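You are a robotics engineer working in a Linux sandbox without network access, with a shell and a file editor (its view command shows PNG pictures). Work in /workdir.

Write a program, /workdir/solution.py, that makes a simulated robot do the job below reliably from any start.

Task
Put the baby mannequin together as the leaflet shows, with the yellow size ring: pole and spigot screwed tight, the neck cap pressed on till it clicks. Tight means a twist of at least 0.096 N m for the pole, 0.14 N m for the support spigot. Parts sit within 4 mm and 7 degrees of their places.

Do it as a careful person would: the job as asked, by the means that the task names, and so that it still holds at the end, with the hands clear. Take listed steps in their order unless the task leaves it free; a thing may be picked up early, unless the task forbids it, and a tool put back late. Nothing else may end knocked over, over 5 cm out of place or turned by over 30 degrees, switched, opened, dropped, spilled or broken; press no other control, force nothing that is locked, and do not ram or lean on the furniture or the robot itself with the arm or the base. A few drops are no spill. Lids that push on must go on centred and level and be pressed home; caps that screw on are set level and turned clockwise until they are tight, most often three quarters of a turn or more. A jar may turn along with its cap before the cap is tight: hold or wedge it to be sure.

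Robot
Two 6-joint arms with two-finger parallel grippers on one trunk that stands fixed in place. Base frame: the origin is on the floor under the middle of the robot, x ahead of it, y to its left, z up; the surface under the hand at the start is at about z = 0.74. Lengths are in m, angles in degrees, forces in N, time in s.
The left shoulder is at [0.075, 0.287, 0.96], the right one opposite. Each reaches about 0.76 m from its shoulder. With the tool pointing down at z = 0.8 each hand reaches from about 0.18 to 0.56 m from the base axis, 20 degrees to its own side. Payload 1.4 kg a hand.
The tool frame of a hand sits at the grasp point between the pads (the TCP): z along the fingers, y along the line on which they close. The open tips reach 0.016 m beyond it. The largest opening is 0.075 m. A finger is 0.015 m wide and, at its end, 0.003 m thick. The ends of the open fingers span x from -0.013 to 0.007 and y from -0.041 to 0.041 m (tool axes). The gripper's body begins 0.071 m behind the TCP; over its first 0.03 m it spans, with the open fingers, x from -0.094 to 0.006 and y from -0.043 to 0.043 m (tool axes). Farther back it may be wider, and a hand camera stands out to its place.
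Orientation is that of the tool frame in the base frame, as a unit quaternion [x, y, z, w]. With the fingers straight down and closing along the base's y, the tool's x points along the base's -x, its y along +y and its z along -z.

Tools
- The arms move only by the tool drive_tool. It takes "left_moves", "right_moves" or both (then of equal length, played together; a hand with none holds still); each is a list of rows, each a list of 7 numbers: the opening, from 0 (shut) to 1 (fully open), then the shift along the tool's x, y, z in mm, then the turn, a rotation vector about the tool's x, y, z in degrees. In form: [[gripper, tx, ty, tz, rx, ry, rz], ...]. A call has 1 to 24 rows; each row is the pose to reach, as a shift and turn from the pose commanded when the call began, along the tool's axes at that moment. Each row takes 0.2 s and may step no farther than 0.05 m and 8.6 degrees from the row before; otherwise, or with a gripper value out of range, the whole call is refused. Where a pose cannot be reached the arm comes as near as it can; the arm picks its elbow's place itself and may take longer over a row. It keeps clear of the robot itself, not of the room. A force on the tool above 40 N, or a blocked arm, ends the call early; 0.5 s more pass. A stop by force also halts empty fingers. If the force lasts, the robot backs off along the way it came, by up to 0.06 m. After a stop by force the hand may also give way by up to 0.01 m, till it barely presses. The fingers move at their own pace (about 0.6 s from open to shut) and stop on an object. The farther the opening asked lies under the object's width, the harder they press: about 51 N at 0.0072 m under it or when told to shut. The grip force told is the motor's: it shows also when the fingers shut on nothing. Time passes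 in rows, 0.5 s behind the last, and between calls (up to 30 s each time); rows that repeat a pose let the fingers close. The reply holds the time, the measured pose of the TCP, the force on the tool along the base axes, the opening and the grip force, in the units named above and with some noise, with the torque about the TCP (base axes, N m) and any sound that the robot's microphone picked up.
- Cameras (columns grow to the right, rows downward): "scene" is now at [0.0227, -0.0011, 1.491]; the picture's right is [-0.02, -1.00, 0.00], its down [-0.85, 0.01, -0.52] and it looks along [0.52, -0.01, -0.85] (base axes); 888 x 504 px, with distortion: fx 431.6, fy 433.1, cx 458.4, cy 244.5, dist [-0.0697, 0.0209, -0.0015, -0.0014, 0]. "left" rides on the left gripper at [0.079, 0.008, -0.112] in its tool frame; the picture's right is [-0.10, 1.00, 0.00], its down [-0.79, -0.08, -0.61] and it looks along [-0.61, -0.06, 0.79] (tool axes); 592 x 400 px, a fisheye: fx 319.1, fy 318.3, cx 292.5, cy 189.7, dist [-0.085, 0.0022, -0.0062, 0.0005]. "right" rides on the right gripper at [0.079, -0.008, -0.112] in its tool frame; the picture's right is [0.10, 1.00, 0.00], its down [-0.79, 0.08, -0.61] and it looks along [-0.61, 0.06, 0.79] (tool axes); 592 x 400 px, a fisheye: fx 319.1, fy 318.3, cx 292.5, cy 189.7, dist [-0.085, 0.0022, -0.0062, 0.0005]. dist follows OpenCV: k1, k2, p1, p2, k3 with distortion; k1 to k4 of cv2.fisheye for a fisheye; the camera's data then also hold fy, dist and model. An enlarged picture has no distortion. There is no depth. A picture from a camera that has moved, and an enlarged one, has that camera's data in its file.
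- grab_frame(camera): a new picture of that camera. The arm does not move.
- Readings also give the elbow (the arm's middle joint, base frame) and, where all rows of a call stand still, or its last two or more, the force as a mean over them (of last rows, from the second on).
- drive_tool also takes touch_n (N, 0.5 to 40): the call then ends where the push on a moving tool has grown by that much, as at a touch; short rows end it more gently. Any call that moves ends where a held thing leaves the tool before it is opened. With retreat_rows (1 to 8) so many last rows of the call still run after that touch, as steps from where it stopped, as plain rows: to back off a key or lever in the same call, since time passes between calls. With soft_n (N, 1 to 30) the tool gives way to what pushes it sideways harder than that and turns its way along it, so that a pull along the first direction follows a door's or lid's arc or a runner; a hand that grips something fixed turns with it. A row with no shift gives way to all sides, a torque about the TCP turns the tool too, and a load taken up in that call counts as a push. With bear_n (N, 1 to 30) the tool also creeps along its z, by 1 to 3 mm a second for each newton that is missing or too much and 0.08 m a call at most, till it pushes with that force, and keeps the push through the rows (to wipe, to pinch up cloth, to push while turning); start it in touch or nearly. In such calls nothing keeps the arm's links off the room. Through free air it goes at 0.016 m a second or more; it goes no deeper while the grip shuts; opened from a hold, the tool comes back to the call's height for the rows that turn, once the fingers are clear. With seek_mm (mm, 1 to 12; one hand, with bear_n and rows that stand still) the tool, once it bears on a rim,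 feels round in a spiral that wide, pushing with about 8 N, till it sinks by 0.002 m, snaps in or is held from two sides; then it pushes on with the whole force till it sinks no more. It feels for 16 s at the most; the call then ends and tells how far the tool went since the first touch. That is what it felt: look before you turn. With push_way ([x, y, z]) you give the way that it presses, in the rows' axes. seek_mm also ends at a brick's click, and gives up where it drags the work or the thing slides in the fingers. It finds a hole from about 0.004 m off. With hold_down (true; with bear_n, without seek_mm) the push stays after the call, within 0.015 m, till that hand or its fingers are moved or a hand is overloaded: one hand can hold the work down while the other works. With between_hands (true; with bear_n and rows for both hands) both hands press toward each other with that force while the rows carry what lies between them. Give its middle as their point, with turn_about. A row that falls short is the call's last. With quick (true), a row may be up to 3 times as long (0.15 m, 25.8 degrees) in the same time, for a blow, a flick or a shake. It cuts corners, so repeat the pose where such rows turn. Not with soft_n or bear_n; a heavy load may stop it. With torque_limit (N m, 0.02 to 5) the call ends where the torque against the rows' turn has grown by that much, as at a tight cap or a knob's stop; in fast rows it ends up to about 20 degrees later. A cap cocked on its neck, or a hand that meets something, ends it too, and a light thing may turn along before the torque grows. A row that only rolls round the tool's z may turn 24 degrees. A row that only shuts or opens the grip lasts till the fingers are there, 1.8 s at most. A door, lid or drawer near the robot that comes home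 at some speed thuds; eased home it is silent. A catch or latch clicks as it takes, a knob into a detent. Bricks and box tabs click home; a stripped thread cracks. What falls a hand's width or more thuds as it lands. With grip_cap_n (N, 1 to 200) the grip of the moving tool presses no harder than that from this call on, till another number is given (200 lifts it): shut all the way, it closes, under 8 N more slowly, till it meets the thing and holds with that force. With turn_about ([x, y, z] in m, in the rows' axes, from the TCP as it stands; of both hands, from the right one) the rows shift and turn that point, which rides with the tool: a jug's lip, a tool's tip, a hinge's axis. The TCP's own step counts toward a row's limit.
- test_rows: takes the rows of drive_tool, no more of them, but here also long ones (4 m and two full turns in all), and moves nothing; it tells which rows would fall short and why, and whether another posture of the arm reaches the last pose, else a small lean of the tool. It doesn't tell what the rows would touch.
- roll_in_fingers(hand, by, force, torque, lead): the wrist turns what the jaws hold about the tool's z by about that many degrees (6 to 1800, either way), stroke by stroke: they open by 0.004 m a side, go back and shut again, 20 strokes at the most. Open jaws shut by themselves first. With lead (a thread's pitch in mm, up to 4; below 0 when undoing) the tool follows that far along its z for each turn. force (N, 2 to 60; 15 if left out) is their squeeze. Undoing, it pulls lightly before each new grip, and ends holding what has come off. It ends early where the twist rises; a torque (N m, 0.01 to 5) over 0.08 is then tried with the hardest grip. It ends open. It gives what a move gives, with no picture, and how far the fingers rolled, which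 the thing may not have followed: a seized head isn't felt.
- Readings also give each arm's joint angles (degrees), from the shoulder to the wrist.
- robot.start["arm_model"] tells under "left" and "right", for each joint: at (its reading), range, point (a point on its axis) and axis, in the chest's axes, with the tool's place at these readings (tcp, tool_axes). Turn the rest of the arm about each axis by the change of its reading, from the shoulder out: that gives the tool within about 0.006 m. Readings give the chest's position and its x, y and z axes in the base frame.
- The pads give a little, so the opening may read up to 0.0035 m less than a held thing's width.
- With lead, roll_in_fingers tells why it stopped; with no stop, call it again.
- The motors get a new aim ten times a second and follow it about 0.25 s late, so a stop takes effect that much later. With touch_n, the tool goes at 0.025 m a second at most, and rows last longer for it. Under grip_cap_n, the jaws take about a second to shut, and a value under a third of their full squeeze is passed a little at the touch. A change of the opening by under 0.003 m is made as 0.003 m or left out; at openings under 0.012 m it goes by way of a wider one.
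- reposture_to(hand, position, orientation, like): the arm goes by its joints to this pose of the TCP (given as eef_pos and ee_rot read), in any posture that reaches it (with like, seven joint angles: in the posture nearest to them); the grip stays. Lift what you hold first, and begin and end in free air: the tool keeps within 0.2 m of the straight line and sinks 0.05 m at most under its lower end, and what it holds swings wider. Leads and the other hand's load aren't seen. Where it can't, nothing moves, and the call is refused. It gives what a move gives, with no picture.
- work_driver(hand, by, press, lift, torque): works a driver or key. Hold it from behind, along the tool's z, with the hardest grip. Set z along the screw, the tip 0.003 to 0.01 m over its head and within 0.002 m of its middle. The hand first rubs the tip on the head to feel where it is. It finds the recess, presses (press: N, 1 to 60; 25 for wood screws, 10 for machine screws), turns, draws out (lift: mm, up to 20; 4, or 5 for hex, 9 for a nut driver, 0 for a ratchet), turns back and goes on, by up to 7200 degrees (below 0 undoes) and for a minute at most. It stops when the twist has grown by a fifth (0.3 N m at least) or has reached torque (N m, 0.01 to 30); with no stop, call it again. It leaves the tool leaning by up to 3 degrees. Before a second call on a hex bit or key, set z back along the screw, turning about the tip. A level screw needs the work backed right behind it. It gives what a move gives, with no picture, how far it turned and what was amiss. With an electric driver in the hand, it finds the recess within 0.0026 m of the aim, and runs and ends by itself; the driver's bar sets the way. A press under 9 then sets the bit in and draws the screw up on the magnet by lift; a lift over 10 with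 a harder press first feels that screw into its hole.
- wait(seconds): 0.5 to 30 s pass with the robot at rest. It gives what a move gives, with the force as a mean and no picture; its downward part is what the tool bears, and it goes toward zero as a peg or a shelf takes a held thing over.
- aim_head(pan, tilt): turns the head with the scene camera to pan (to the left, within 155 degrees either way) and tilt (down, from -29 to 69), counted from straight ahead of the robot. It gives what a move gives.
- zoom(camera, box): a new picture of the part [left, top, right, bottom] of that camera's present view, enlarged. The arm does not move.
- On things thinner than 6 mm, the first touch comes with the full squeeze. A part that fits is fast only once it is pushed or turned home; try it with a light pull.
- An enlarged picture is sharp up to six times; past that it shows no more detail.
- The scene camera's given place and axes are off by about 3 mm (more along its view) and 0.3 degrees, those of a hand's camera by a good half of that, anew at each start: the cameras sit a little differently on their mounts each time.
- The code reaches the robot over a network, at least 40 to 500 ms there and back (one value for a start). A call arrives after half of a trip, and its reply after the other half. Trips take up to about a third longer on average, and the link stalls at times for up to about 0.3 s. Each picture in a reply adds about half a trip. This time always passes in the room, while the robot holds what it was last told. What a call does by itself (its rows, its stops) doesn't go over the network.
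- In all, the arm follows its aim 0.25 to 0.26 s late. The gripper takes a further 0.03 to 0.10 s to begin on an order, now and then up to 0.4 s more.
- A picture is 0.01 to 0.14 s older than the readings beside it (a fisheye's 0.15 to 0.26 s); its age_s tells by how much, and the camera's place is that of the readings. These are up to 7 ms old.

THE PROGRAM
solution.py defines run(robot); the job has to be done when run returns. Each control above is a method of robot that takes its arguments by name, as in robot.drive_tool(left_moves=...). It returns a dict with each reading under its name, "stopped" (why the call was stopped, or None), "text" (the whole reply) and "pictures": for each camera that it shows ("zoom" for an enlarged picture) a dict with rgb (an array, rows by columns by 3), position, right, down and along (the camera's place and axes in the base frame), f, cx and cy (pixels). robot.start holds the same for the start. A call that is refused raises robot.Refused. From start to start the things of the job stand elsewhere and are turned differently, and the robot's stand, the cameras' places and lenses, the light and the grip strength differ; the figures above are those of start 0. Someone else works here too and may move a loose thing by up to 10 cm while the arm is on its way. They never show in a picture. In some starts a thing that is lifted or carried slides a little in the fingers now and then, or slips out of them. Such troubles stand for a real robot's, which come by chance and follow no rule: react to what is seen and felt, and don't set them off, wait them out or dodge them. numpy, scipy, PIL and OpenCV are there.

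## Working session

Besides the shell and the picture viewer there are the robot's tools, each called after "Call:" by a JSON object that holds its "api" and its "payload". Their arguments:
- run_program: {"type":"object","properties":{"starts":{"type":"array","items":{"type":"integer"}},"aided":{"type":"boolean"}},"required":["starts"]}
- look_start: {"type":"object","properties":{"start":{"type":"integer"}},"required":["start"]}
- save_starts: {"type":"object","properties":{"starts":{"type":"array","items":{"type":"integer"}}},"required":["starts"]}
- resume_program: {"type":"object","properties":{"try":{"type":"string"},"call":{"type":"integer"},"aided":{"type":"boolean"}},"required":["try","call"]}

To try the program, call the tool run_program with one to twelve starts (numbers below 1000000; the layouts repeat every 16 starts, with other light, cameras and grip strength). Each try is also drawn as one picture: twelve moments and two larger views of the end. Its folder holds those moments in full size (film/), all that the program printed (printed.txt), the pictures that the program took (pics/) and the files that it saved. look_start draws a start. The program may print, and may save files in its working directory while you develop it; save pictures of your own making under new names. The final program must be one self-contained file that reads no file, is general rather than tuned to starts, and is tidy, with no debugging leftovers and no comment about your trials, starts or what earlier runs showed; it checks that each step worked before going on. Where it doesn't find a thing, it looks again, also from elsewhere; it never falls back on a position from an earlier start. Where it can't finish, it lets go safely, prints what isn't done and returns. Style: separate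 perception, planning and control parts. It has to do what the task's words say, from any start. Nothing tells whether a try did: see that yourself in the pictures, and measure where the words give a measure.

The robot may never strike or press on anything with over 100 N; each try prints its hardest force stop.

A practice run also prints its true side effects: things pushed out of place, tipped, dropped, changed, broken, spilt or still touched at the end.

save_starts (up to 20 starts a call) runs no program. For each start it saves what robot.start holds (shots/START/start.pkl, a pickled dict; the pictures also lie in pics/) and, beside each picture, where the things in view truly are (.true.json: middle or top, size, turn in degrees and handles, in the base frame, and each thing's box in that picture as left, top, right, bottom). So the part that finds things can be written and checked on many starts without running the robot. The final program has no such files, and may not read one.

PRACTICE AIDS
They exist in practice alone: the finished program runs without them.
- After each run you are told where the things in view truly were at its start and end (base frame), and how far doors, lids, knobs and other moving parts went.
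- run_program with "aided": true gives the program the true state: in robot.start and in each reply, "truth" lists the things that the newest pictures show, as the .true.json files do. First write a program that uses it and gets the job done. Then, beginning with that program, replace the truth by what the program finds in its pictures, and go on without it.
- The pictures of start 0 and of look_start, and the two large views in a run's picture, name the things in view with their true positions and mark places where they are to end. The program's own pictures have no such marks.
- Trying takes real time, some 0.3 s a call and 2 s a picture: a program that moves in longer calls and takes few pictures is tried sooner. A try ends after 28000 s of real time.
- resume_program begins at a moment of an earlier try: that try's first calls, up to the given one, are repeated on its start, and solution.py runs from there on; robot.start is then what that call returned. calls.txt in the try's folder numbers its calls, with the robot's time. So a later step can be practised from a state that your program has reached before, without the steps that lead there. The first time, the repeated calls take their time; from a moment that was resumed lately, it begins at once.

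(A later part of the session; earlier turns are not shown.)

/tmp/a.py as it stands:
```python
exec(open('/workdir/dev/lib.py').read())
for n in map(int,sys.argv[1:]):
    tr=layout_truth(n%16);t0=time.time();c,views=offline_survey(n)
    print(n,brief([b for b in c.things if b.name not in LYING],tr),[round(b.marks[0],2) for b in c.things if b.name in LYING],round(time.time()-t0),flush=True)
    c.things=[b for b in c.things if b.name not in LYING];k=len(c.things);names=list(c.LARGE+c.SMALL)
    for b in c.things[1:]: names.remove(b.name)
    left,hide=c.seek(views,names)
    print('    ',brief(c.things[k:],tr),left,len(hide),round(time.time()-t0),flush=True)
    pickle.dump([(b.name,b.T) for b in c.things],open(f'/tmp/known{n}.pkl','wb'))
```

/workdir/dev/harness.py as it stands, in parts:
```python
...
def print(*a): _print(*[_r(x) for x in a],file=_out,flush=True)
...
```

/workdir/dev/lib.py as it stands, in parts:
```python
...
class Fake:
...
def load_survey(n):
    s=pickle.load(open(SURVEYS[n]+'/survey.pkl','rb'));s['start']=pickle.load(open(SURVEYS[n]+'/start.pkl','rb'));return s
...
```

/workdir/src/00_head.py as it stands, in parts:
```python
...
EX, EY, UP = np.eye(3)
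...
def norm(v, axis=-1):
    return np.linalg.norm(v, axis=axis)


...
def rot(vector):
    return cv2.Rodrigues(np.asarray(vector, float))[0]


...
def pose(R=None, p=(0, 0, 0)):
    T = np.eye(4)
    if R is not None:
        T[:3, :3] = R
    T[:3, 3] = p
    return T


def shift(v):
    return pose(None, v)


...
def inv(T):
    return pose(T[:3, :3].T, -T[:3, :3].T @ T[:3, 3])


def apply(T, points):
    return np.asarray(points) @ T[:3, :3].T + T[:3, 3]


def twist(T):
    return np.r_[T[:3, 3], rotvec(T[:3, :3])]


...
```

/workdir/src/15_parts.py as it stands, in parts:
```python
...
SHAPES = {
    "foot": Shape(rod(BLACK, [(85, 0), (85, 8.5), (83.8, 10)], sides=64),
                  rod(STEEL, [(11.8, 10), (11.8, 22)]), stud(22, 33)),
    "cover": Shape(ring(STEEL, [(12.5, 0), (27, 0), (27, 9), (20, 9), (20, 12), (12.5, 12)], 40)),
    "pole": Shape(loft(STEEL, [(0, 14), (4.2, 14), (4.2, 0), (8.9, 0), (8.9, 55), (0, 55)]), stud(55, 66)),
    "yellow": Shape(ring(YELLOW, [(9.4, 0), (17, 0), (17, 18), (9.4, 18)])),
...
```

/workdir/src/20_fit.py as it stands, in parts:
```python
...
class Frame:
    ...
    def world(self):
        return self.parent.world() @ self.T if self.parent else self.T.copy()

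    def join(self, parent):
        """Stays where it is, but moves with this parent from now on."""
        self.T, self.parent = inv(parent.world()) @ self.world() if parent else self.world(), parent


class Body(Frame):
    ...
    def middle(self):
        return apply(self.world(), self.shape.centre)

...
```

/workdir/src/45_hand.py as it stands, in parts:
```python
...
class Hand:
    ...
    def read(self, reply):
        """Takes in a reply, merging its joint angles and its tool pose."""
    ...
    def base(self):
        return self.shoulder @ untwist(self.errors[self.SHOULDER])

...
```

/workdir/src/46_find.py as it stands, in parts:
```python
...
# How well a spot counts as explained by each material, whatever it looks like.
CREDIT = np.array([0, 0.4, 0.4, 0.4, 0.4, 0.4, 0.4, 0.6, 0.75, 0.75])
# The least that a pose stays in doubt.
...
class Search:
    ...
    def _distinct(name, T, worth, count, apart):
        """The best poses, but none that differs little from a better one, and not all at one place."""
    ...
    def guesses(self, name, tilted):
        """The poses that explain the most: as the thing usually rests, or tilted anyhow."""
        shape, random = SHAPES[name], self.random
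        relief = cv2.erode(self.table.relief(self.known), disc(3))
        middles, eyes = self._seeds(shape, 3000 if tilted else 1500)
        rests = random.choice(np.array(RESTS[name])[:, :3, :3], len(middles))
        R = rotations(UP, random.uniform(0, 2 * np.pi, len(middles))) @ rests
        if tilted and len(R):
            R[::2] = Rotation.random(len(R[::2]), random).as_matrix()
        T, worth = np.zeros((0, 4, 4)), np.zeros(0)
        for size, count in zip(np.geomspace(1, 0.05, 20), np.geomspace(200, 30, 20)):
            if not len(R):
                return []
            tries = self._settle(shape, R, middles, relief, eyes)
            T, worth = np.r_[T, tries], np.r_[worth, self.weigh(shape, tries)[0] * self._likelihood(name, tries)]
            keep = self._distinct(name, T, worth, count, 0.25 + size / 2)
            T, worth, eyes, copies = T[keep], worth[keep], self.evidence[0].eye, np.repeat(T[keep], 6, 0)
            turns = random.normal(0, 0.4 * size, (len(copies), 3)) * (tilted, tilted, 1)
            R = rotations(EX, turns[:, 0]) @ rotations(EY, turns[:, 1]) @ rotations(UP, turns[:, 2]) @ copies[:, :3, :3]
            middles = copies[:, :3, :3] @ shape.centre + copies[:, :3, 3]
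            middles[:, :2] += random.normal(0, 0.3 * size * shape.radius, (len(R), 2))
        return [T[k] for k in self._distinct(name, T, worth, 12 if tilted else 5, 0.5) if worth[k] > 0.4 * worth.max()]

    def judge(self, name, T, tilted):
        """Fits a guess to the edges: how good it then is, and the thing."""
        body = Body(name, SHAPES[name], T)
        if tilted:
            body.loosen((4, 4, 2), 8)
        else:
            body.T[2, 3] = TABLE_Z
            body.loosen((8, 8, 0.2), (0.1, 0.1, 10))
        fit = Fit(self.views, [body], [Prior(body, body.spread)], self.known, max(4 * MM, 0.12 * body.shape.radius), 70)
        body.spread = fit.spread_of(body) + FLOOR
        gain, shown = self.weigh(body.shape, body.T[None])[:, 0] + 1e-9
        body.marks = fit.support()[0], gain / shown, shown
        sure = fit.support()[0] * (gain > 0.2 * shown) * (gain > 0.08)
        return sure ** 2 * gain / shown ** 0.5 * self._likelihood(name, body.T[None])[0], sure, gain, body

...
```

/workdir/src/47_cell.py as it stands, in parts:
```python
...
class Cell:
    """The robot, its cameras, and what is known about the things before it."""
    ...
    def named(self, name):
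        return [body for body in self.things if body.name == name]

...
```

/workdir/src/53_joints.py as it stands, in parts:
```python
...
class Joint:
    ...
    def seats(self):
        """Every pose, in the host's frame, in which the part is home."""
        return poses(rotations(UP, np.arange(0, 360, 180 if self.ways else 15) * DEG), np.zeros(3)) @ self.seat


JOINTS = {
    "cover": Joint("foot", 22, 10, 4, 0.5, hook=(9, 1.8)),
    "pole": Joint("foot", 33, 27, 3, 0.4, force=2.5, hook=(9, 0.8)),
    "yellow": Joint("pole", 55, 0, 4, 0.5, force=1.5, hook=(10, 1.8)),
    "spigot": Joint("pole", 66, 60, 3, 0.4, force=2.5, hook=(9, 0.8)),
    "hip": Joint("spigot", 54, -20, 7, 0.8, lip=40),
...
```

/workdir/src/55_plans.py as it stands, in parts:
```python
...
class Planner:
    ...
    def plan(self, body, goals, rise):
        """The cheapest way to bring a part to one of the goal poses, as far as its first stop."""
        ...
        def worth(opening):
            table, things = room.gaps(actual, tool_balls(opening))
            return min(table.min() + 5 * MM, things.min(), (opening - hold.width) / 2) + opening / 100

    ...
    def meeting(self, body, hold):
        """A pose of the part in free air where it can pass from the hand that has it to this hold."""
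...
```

View /tmp/a.png

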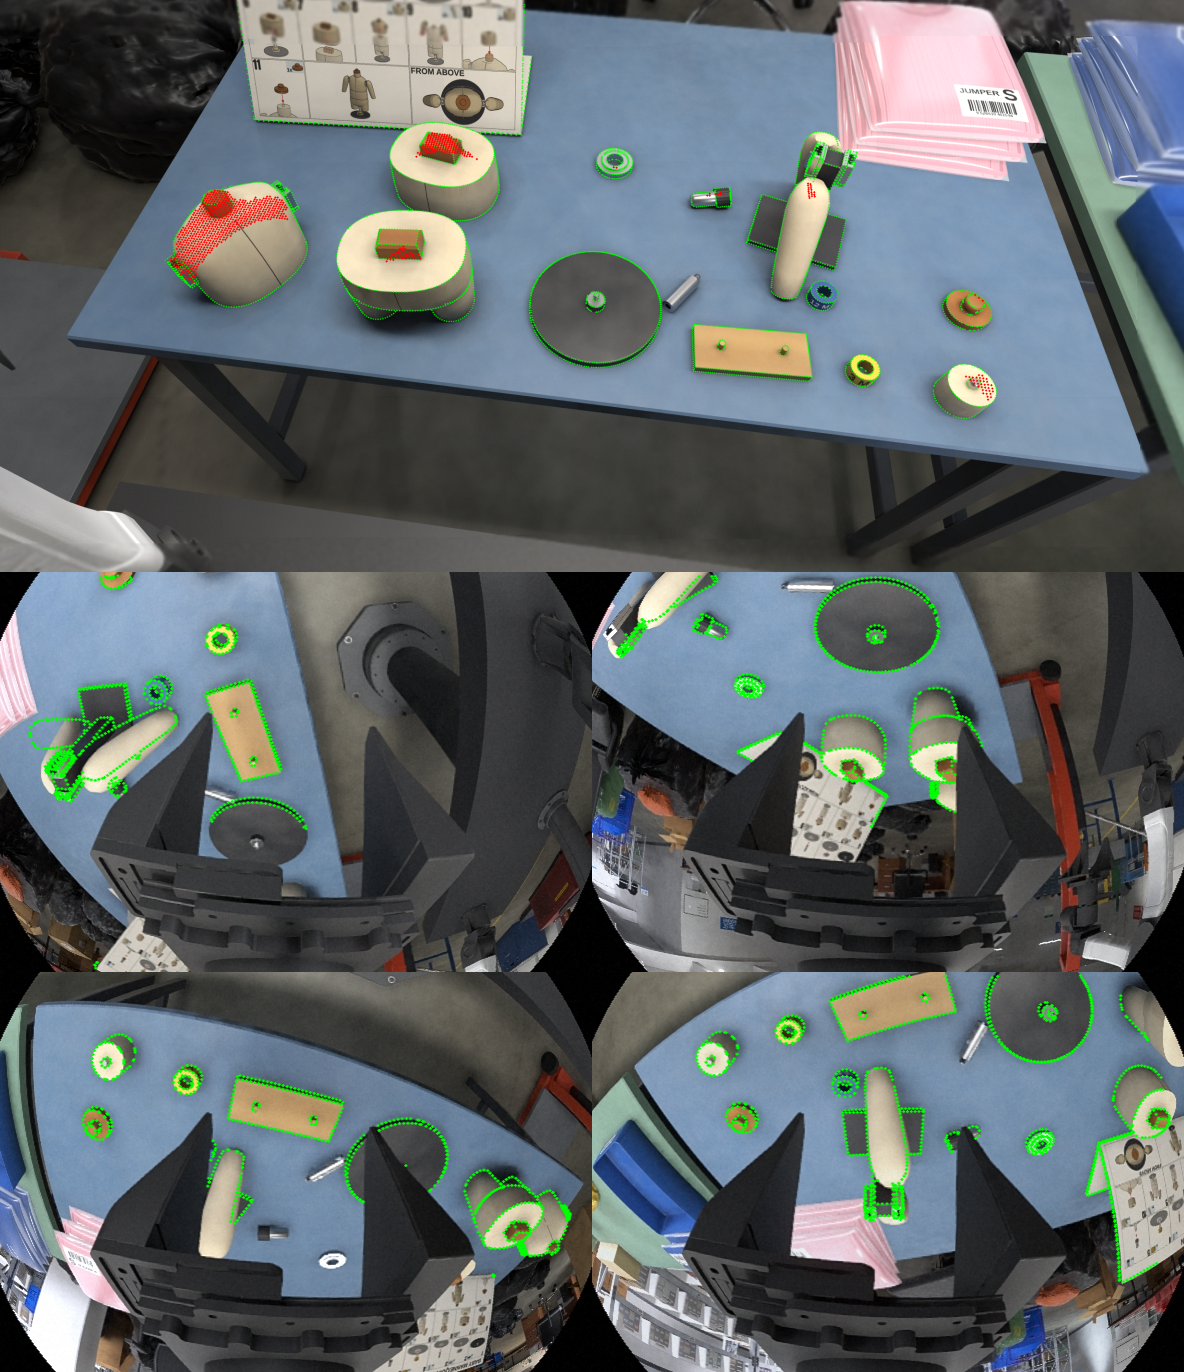

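```bash
cd /workdir && export OMP_NUM_THREADS=1 OPENBLAS_NUM_THREADS=1 && python - <<'E'
p='/workdir/src/46_find.py';s=open(p).read()
s=s.replace("0.6, 0.75, 0.75])","0.6, 0.9, 0.75])")
s=s.replace('''        rests = random.choice(''','''        middles = middles + random.normal(0, 0.5 * shape.radius, middles.shape) * random.random((len(middles), 1)) * (1, 1, 0)
        rests = random.choice(''')
s=s.replace('''        return [T[k] for k in self._distinct(name, T, worth, 12 if tilted else 5, 0.5) if worth[k] > 0.4 * worth.max()]''','''        keep = self._distinct(name, T, worth, *((12, 0.5) if tilted else (6, 0.06)))
        return [T[k] for k in keep if worth[k] > 0.4 * worth.max()]''')
s=s.replace("count, 0.25 + size / 2)","count, (0.2 if tilted else 0.03) + size / 2)")
s=s.replace("(gain > 0.08)","(gain > (0.3 * min(len(self.views), 3) if tilted else 0.06))")
open(p,'w').write(s)
E
python /tmp/a.py 32 33 34 35 36 37 38 39 > /tmp/o1 & python /tmp/a.py 40 41 42 43 44 45 46 47 > /tmp/o2; wait; cat /tmp/o1 /tmp/o2 | sed 's/np.float64//g' | cut -c1-220
cat > /tmp/t.py <<'E'
exec(open('/workdir/dev/lib.py').read())
for s in map(int,sys.argv[1:]):
    c=Cell(Fake(load_survey(s)['start']));c.things=[Body(n,SHAPES[n],T) for n,T in pickle.load(open(f'/tmp/known{s}.pkl','rb'))];p=Planner(c);N=lambda n:c.named(n)[0];msg=f'{s%16} foot {N("foot").T[:2,3]}'
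    for n in ('cover','pole','yellow','spigot','hip','waist','chest','arm','arm','neck','cap'):
        bs=[b for b in c.named(n) if b.parent is None];j=JOINTS[n];host=N(j.host) if c.named(j.host) else None
        if not bs or host is None: msg+=f' {n} missing';continue
        b=bs[0];seats=j.seats() if n=='arm' else j.seat[None]
        if n=='arm': seats=[x for x in seats if not any(o.parent and np.allclose(o.T,x) for o in c.named(n))]
        if n=='hip': seats=[inv(host.world())@pose(rot(UP*np.pi/2),apply(host.world(),j.seat[:3,3]))]
        t=time.time();msg+=f' | {n} ';r=min(norm((b.middle()-h.base()[:3,3])[:2]) for h in c.hands)
        for k in range(4):
            pl=p.plan(b,[host.world()@x for x in seats],j.travel+.02)
            msg+=(f"{pl.cost:.1f} " if not k else ',')+''.join(m.hand.name[0] for m in pl.holds)
            if pl.goal is None: msg+=f'r{r:.3f}';break
            if len(pl.holds)>1:
                b.parent=pl.holds[0].hand.tool;b.T=inv(pl.holds[0].T)
                try: p.meeting(b,pl.holds[1])
                except Trouble: msg+='NOMEET'
                b.parent=None
            b.T=pl.goal
            if pl.final: break
        b.T=min(j.seats(),key=lambda x:norm(twist(inv(host.world()@x)@b.T))) if pl.final else seats[0];b.parent=host
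        if n in('pole','spigot'): b.T=shift(-UP*.005)@b.T
    print(msg,flush=True)
E
python /tmp/t.py 32 33 34 35 36 37 38 39 > /tmp/o1 & python /tmp/t.py 40 41 42 43 44 45 46 47 > /tmp/o2; wait; cat /tmp/o1 /tmp/o2
```

```text
32  | chest 57 80 100 e6,-1 t0 y-0 | hip 43 88 99 e5,0 t0 y-0 (12) [(0.86), (0.82), (0.84), (0.79)] 15
      | arm 84 88 636 e6,-0 t1 y3 | pole 72 60 647 e6,-1 t-0 | spigot 75 54 602 e5,-1 t-2 | arm 82 82 450 e6,1 t-1 y-2 (4) [] 790 35
33  (12) [(0.74), (0.83), (0.61), (0.74)] 14
      | arm 77 85 612 e2,1 t0 y-1 | spigot 78 49 630 e3,-1 t1 | arm 83 80 383 e2,-0 t1 y-9 | pole 59 56 746 e2,-1 t-4 (4) [] 871 44
34  | leaflet 57 59 170 - | holder 51 62 115 e0,0 t0 y-0 (12) [(0.85), (0.82), (0.82), (0.82)] 14
      | arm 82 78 470 e1,-0 t2 y-4 | spigot 78 52 513 e2,-0 t-1 | pole 76 55 534 e0,1 t-1 | arm 80 77 589 e1,0 t-1 y-2 (4) [] 1212 35
35  (12) [(0.86), (0.8), (0.71), (0.82)] 13
      | arm 79 87 692 e8,1 t-1 y-2 | spigot 76 57 616 e7,-1 t-1 | arm 70 62 253 e8,-1 t1 y-4 | pole 61 32 501 e18,3 t12 (4) [] 1489 38
36  | leaflet 49 42 142 - (12) [(0.8), (0.84), (0.75), (0.82)] 13
      | arm 79 87 658 e5,0 t-1 y-1 | pole 74 65 520 e5,1 t1 | spigot 81 43 683 e7,-0 t-0 | arm 77 80 688 e6,0 t2 y-48 (4) [] 1195 36
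37  (12) [(0.86), (0.73), (0.87), (0.62)] 15
      | arm 83 86 676 e3,-0 t-0 y5 | spigot 76 48 582 e4,-1 t-1 | pole 68 48 608 e3,1 t0 | arm 84 80 536 e2,-1 t1 y20 (4) [] 962 37
38  | leaflet 58 40 153 - (12) [(0.76), (0.83), (0.81), (0.75)] 14
      | arm 83 85 512 e3,1 t-1 y-2 | pole 60 52 632 e3,-1 t3 | spigot 76 23 567 e2,-0 t-0 | arm 80 86 460 e1,-1 t0 y-1 (4) [] 1510 36
39  | leaflet 59 49 161 - (12) [(0.82), (0.84), (0.73), (0.81)] 14
      | arm 76 80 699 e5,-0 t-1 y-2 | spigot 78 65 743 e4,-1 t-0 | pole 77 56 500 e3,-0 t1 | arm 78 88 505 e4,1 t-0 y-1 (4) [] 1801 36
40  | leaflet 47 56 166 - | holder 56 48 110 e4,1 t0 y0 (12) [(0.84), (0.7), (0.62)] 15
      | arm 83 71 701 e3,0 t1 y1 | spigot 70 45 524 e4,0 t-3 | pole 63 42 744 e11,1 t5 (3) ['arm'] 985 32
41  (12) [(0.85), (0.84), (0.79), (0.82)] 14
      | arm 82 81 566 e10,1 t0 y1 | pole 69 59 655 e9,0 t1 | spigot 65 63 620 e10,-1 t1 | arm 78 77 520 e9,1 t0 y-1 (4) [] 1414 36
42  (12) [(0.86), (0.76), (0.86), (0.68)] 13
      | arm 76 72 650 e8,0 t1 y-2 | spigot 75 36 537 e7,-0 t0 | arm 78 75 501 e6,0 t-0 y2 | pole 73 39 544 e7,-1 t-1 (4) [] 909 41
43  | leaflet 50 44 163 - (12) [(0.81), (0.79), (0.76)] 15
      | arm 79 89 519 e4,0 t-1 y-1 | spigot 75 48 506 e5,-2 t-0 | arm 74 82 629 e2,1 t-1 y2 | pole 72 29 357 e5,-2 t-1 (4) [] 626 40
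44  | leaflet 55 47 133 - (12) [(0.82), (0.77), (0.74), (0.59)] 14
      | arm 73 87 591 e5,1 t1 y-4 | spigot 76 61 590 e5,-1 t-0 | arm 73 85 508 e5,0 t-0 y1 | pole 57 53 313 e5,8 t18 (4) [] 1514 47
45  (12) [(0.84), (0.69), (0.74), (0.84)] 13
      | arm 80 82 554 e6,-0 t1 y-18 | pole 68 56 698 e3,2 t-2 | spigot 71 40 683 e5,-1 t-1 | arm 75 74 468 e5,0 t1 y-9 (4) [] 936 34
46  | leaflet 59 60 164 - (12) [(0.87), (0.74), (0.81), (0.62)] 13
      | arm 83 77 640 e3,-0 t1 y-4 | spigot 73 53 346 e3,-2 t1 | arm 63 63 560 e4,-1 t-2 y-3 | pole 69 41 568 e3,-1 t-4 (4) [] 1866 39
47  (12) [(0.82), (0.77), (0.72), (0.73)] 13
      | arm 81 86 631 e1,-0 t1 y6 | spigot 76 74 491 e1,-1 t-2 | pole 73 47 561 e1,1 t1 | arm 77 87 563 e2,-0 t1 y-3 (4) [] 701 35
0 foot [0.403 0.008] | cover 2.2 r | pole 0.5 r | yellow 1.0 r | spigot 5.5 r,r | hip 0.2 l | waist 0.4 l | chest 0.8 l | arm 5.9 lrl | arm 7.6 rlrNOMEET | neck 1.2 r | cap 1.4 r
1 foot [0.424 0.123] | cover 2.3 l | pole inf r0.431 | yellow inf r0.656 | spigot 4.1 r | hip 0.2 l | waist inf r0.553 | chest 0.7 l | arm 6.1 rlr | arm 5.3 rl | neck 1.2 l | cap 5.1 r,l
2 foot [0.522 0.112] | cover 2.4 l | pole 0.2 l | yellow 1.3 l | spigot 4.0 r,l | hip 0.3 l | waist 0.5 l | chest 1.1 l | arm 6.5 rlr | arm 5.2 rl | neck 5.3 r,l | cap inf r0.594
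3 foot [0.487 0.175] | cover 2.2 l | pole 0.3 r | yellow 1.3 l | spigot 1.4 l | hip 0.2 l | waist 0.3 l | chest 0.9 l | arm 2.9 lr | arm 5.8 rlNOMEET | neck 7.2 r,l | cap 1.3 l
4 foot [0.496 0.133] | cover inf r0.712 | pole 5.0 l,l | yellow 1.0 l | spigot 1.5 l | hip 0.2 l | waist 0.3 l | chest 0.9 l | arm 4.4 l | arm 1.3 r | neck 5.0 r,l | cap 5.2 r,l
5 foot [0.503 0.122] | cover 2.3 l | pole 0.9 l | yellow 2.3 l | spigot 6.5 l,l | hip 0.3 l | waist 0.4 l | chest 1.2 l | arm 4.1 rl | arm 0.6 r | neck 7.3 r,l | cap 5.5 r,l
6 foot [0.506 0.154] | cover 2.5 l | pole 5.4 r,l | yellow 1.6 l | spigot 3.5 r | hip 0.2 l | waist 0.4 l | chest 0.9 l | arm 4.2 rl | arm inf r0.642 | neck 2.1 l | cap 5.2 r,l
7 foot [0.562 0.176] | cover 3.1 l | pole 0.1 l | yellow inf r0.691 | spigot 1.1 l | hip 0.3 l | waist 0.5 l | chest 1.1 l | arm 6.0 rl | arm 8.7 lr | neck 6.3 r,l | cap inf r0.503
8 foot [0.482 0.012] | cover inf r0.727 | pole 1.1 r | yellow 1.2 r | spigot inf r0.631 | hip 0.4 l | waist 0.6 l | chest 1.1 l | arm 0.2 r arm missing | neck 6.3 r,l | cap inf r0.500
9 foot [0.507 0.054] | cover 3.6 l | pole 3.3 l | yellow 1.2 l | spigot 2.4 r | hip 0.4 l | waist 0.9 l | chest 1.1 l | arm 1.0 r | arm inf r0.593 | neck 2.4 l | cap inf r0.313
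10 foot [0.475 0.117] | cover 2.6 l | pole 2.1 r | yellow 3.4 r | spigot 2.5 r | hip 0.2 l | waist 0.8 l | chest 0.9 l | arm 5.3 rl | arm inf r0.688 | neck 5.1 r,l | cap 5.3 r,l
11 foot [0.385 0.01 ] | cover 2.3 r | pole inf r0.594 | yellow 1.0 r | spigot 1.1 r | hip 0.2 l | waist 0.8 l | chest 0.8 l | arm 6.9 rl | arm 9.0 rlr | neck 1.2 r | cap 1.2 r
12 foot [0.51 0.23] | cover 2.3 l | pole inf r0.451 | yellow 1.2 l | spigot 0.3 l | hip 0.2 l | waist inf r0.534 | chest 0.8 l | arm 3.8 lrNOMEET | arm 6.9 lrlNOMEET | neck 1.2 l | cap 5.0 r,l
13 foot [0.554 0.121] | cover 2.4 l | pole 0.4 l | yellow 1.5 l | spigot 5.0 r,r | hip 0.4 l | waist 0.6 l | chest 1.3 l | arm inf r0.688 | arm 10.0 rlrl | neck inf r0.351 | cap inf r0.420
14 foot [0.462 0.157] | cover 2.9 r | pole 1.1 r | yellow 1.5 r | spigot inf r0.651 | hip 0.2 l | waist 1.0 l | chest 0.7 l | arm 3.3 r | arm inf r0.624 | neck 1.0 l | cap 4.7 r,l
15 foot [0.455 0.018] | cover 3.6 r | pole 0.9 r | yellow 1.2 r | spigot 0.2 l | hip 0.3 l | waist 0.6 l | chest 1.0 l | arm 8.7 rlr | arm 11.2 rlrlNOMEET | neck 2.1 r | cap 7.0 r,l
```

```bash
cd /workdir && ls && wc -l src/*.py dev/*.py
```

```text
dev
exp
pics
runs
shots
solution.py
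src
start0
   100 src/00_head.py
   117 src/10_shapes.py
    85 src/15_parts.py
    24 src/16_rests.py
   285 src/20_fit.py
    91 src/40_kin.py
   181 src/45_hand.py
   242 src/46_find.py
   128 src/47_cell.py
    96 src/50_room.py
    76 src/52_grasps.py
    37 src/53_joints.py
   195 src/55_plans.py
   176 src/60_motion.py
   112 src/65_insert.py
   183 src/70_skills.py
    39 dev/errfit.py
   105 dev/harness.py
    70 dev/kin0.py
    89 dev/lib.py
    16 dev/mont.py
   104 dev/shapefit.py
     8 dev/showlog.py
    12 dev/world010.py
  2571 total
```

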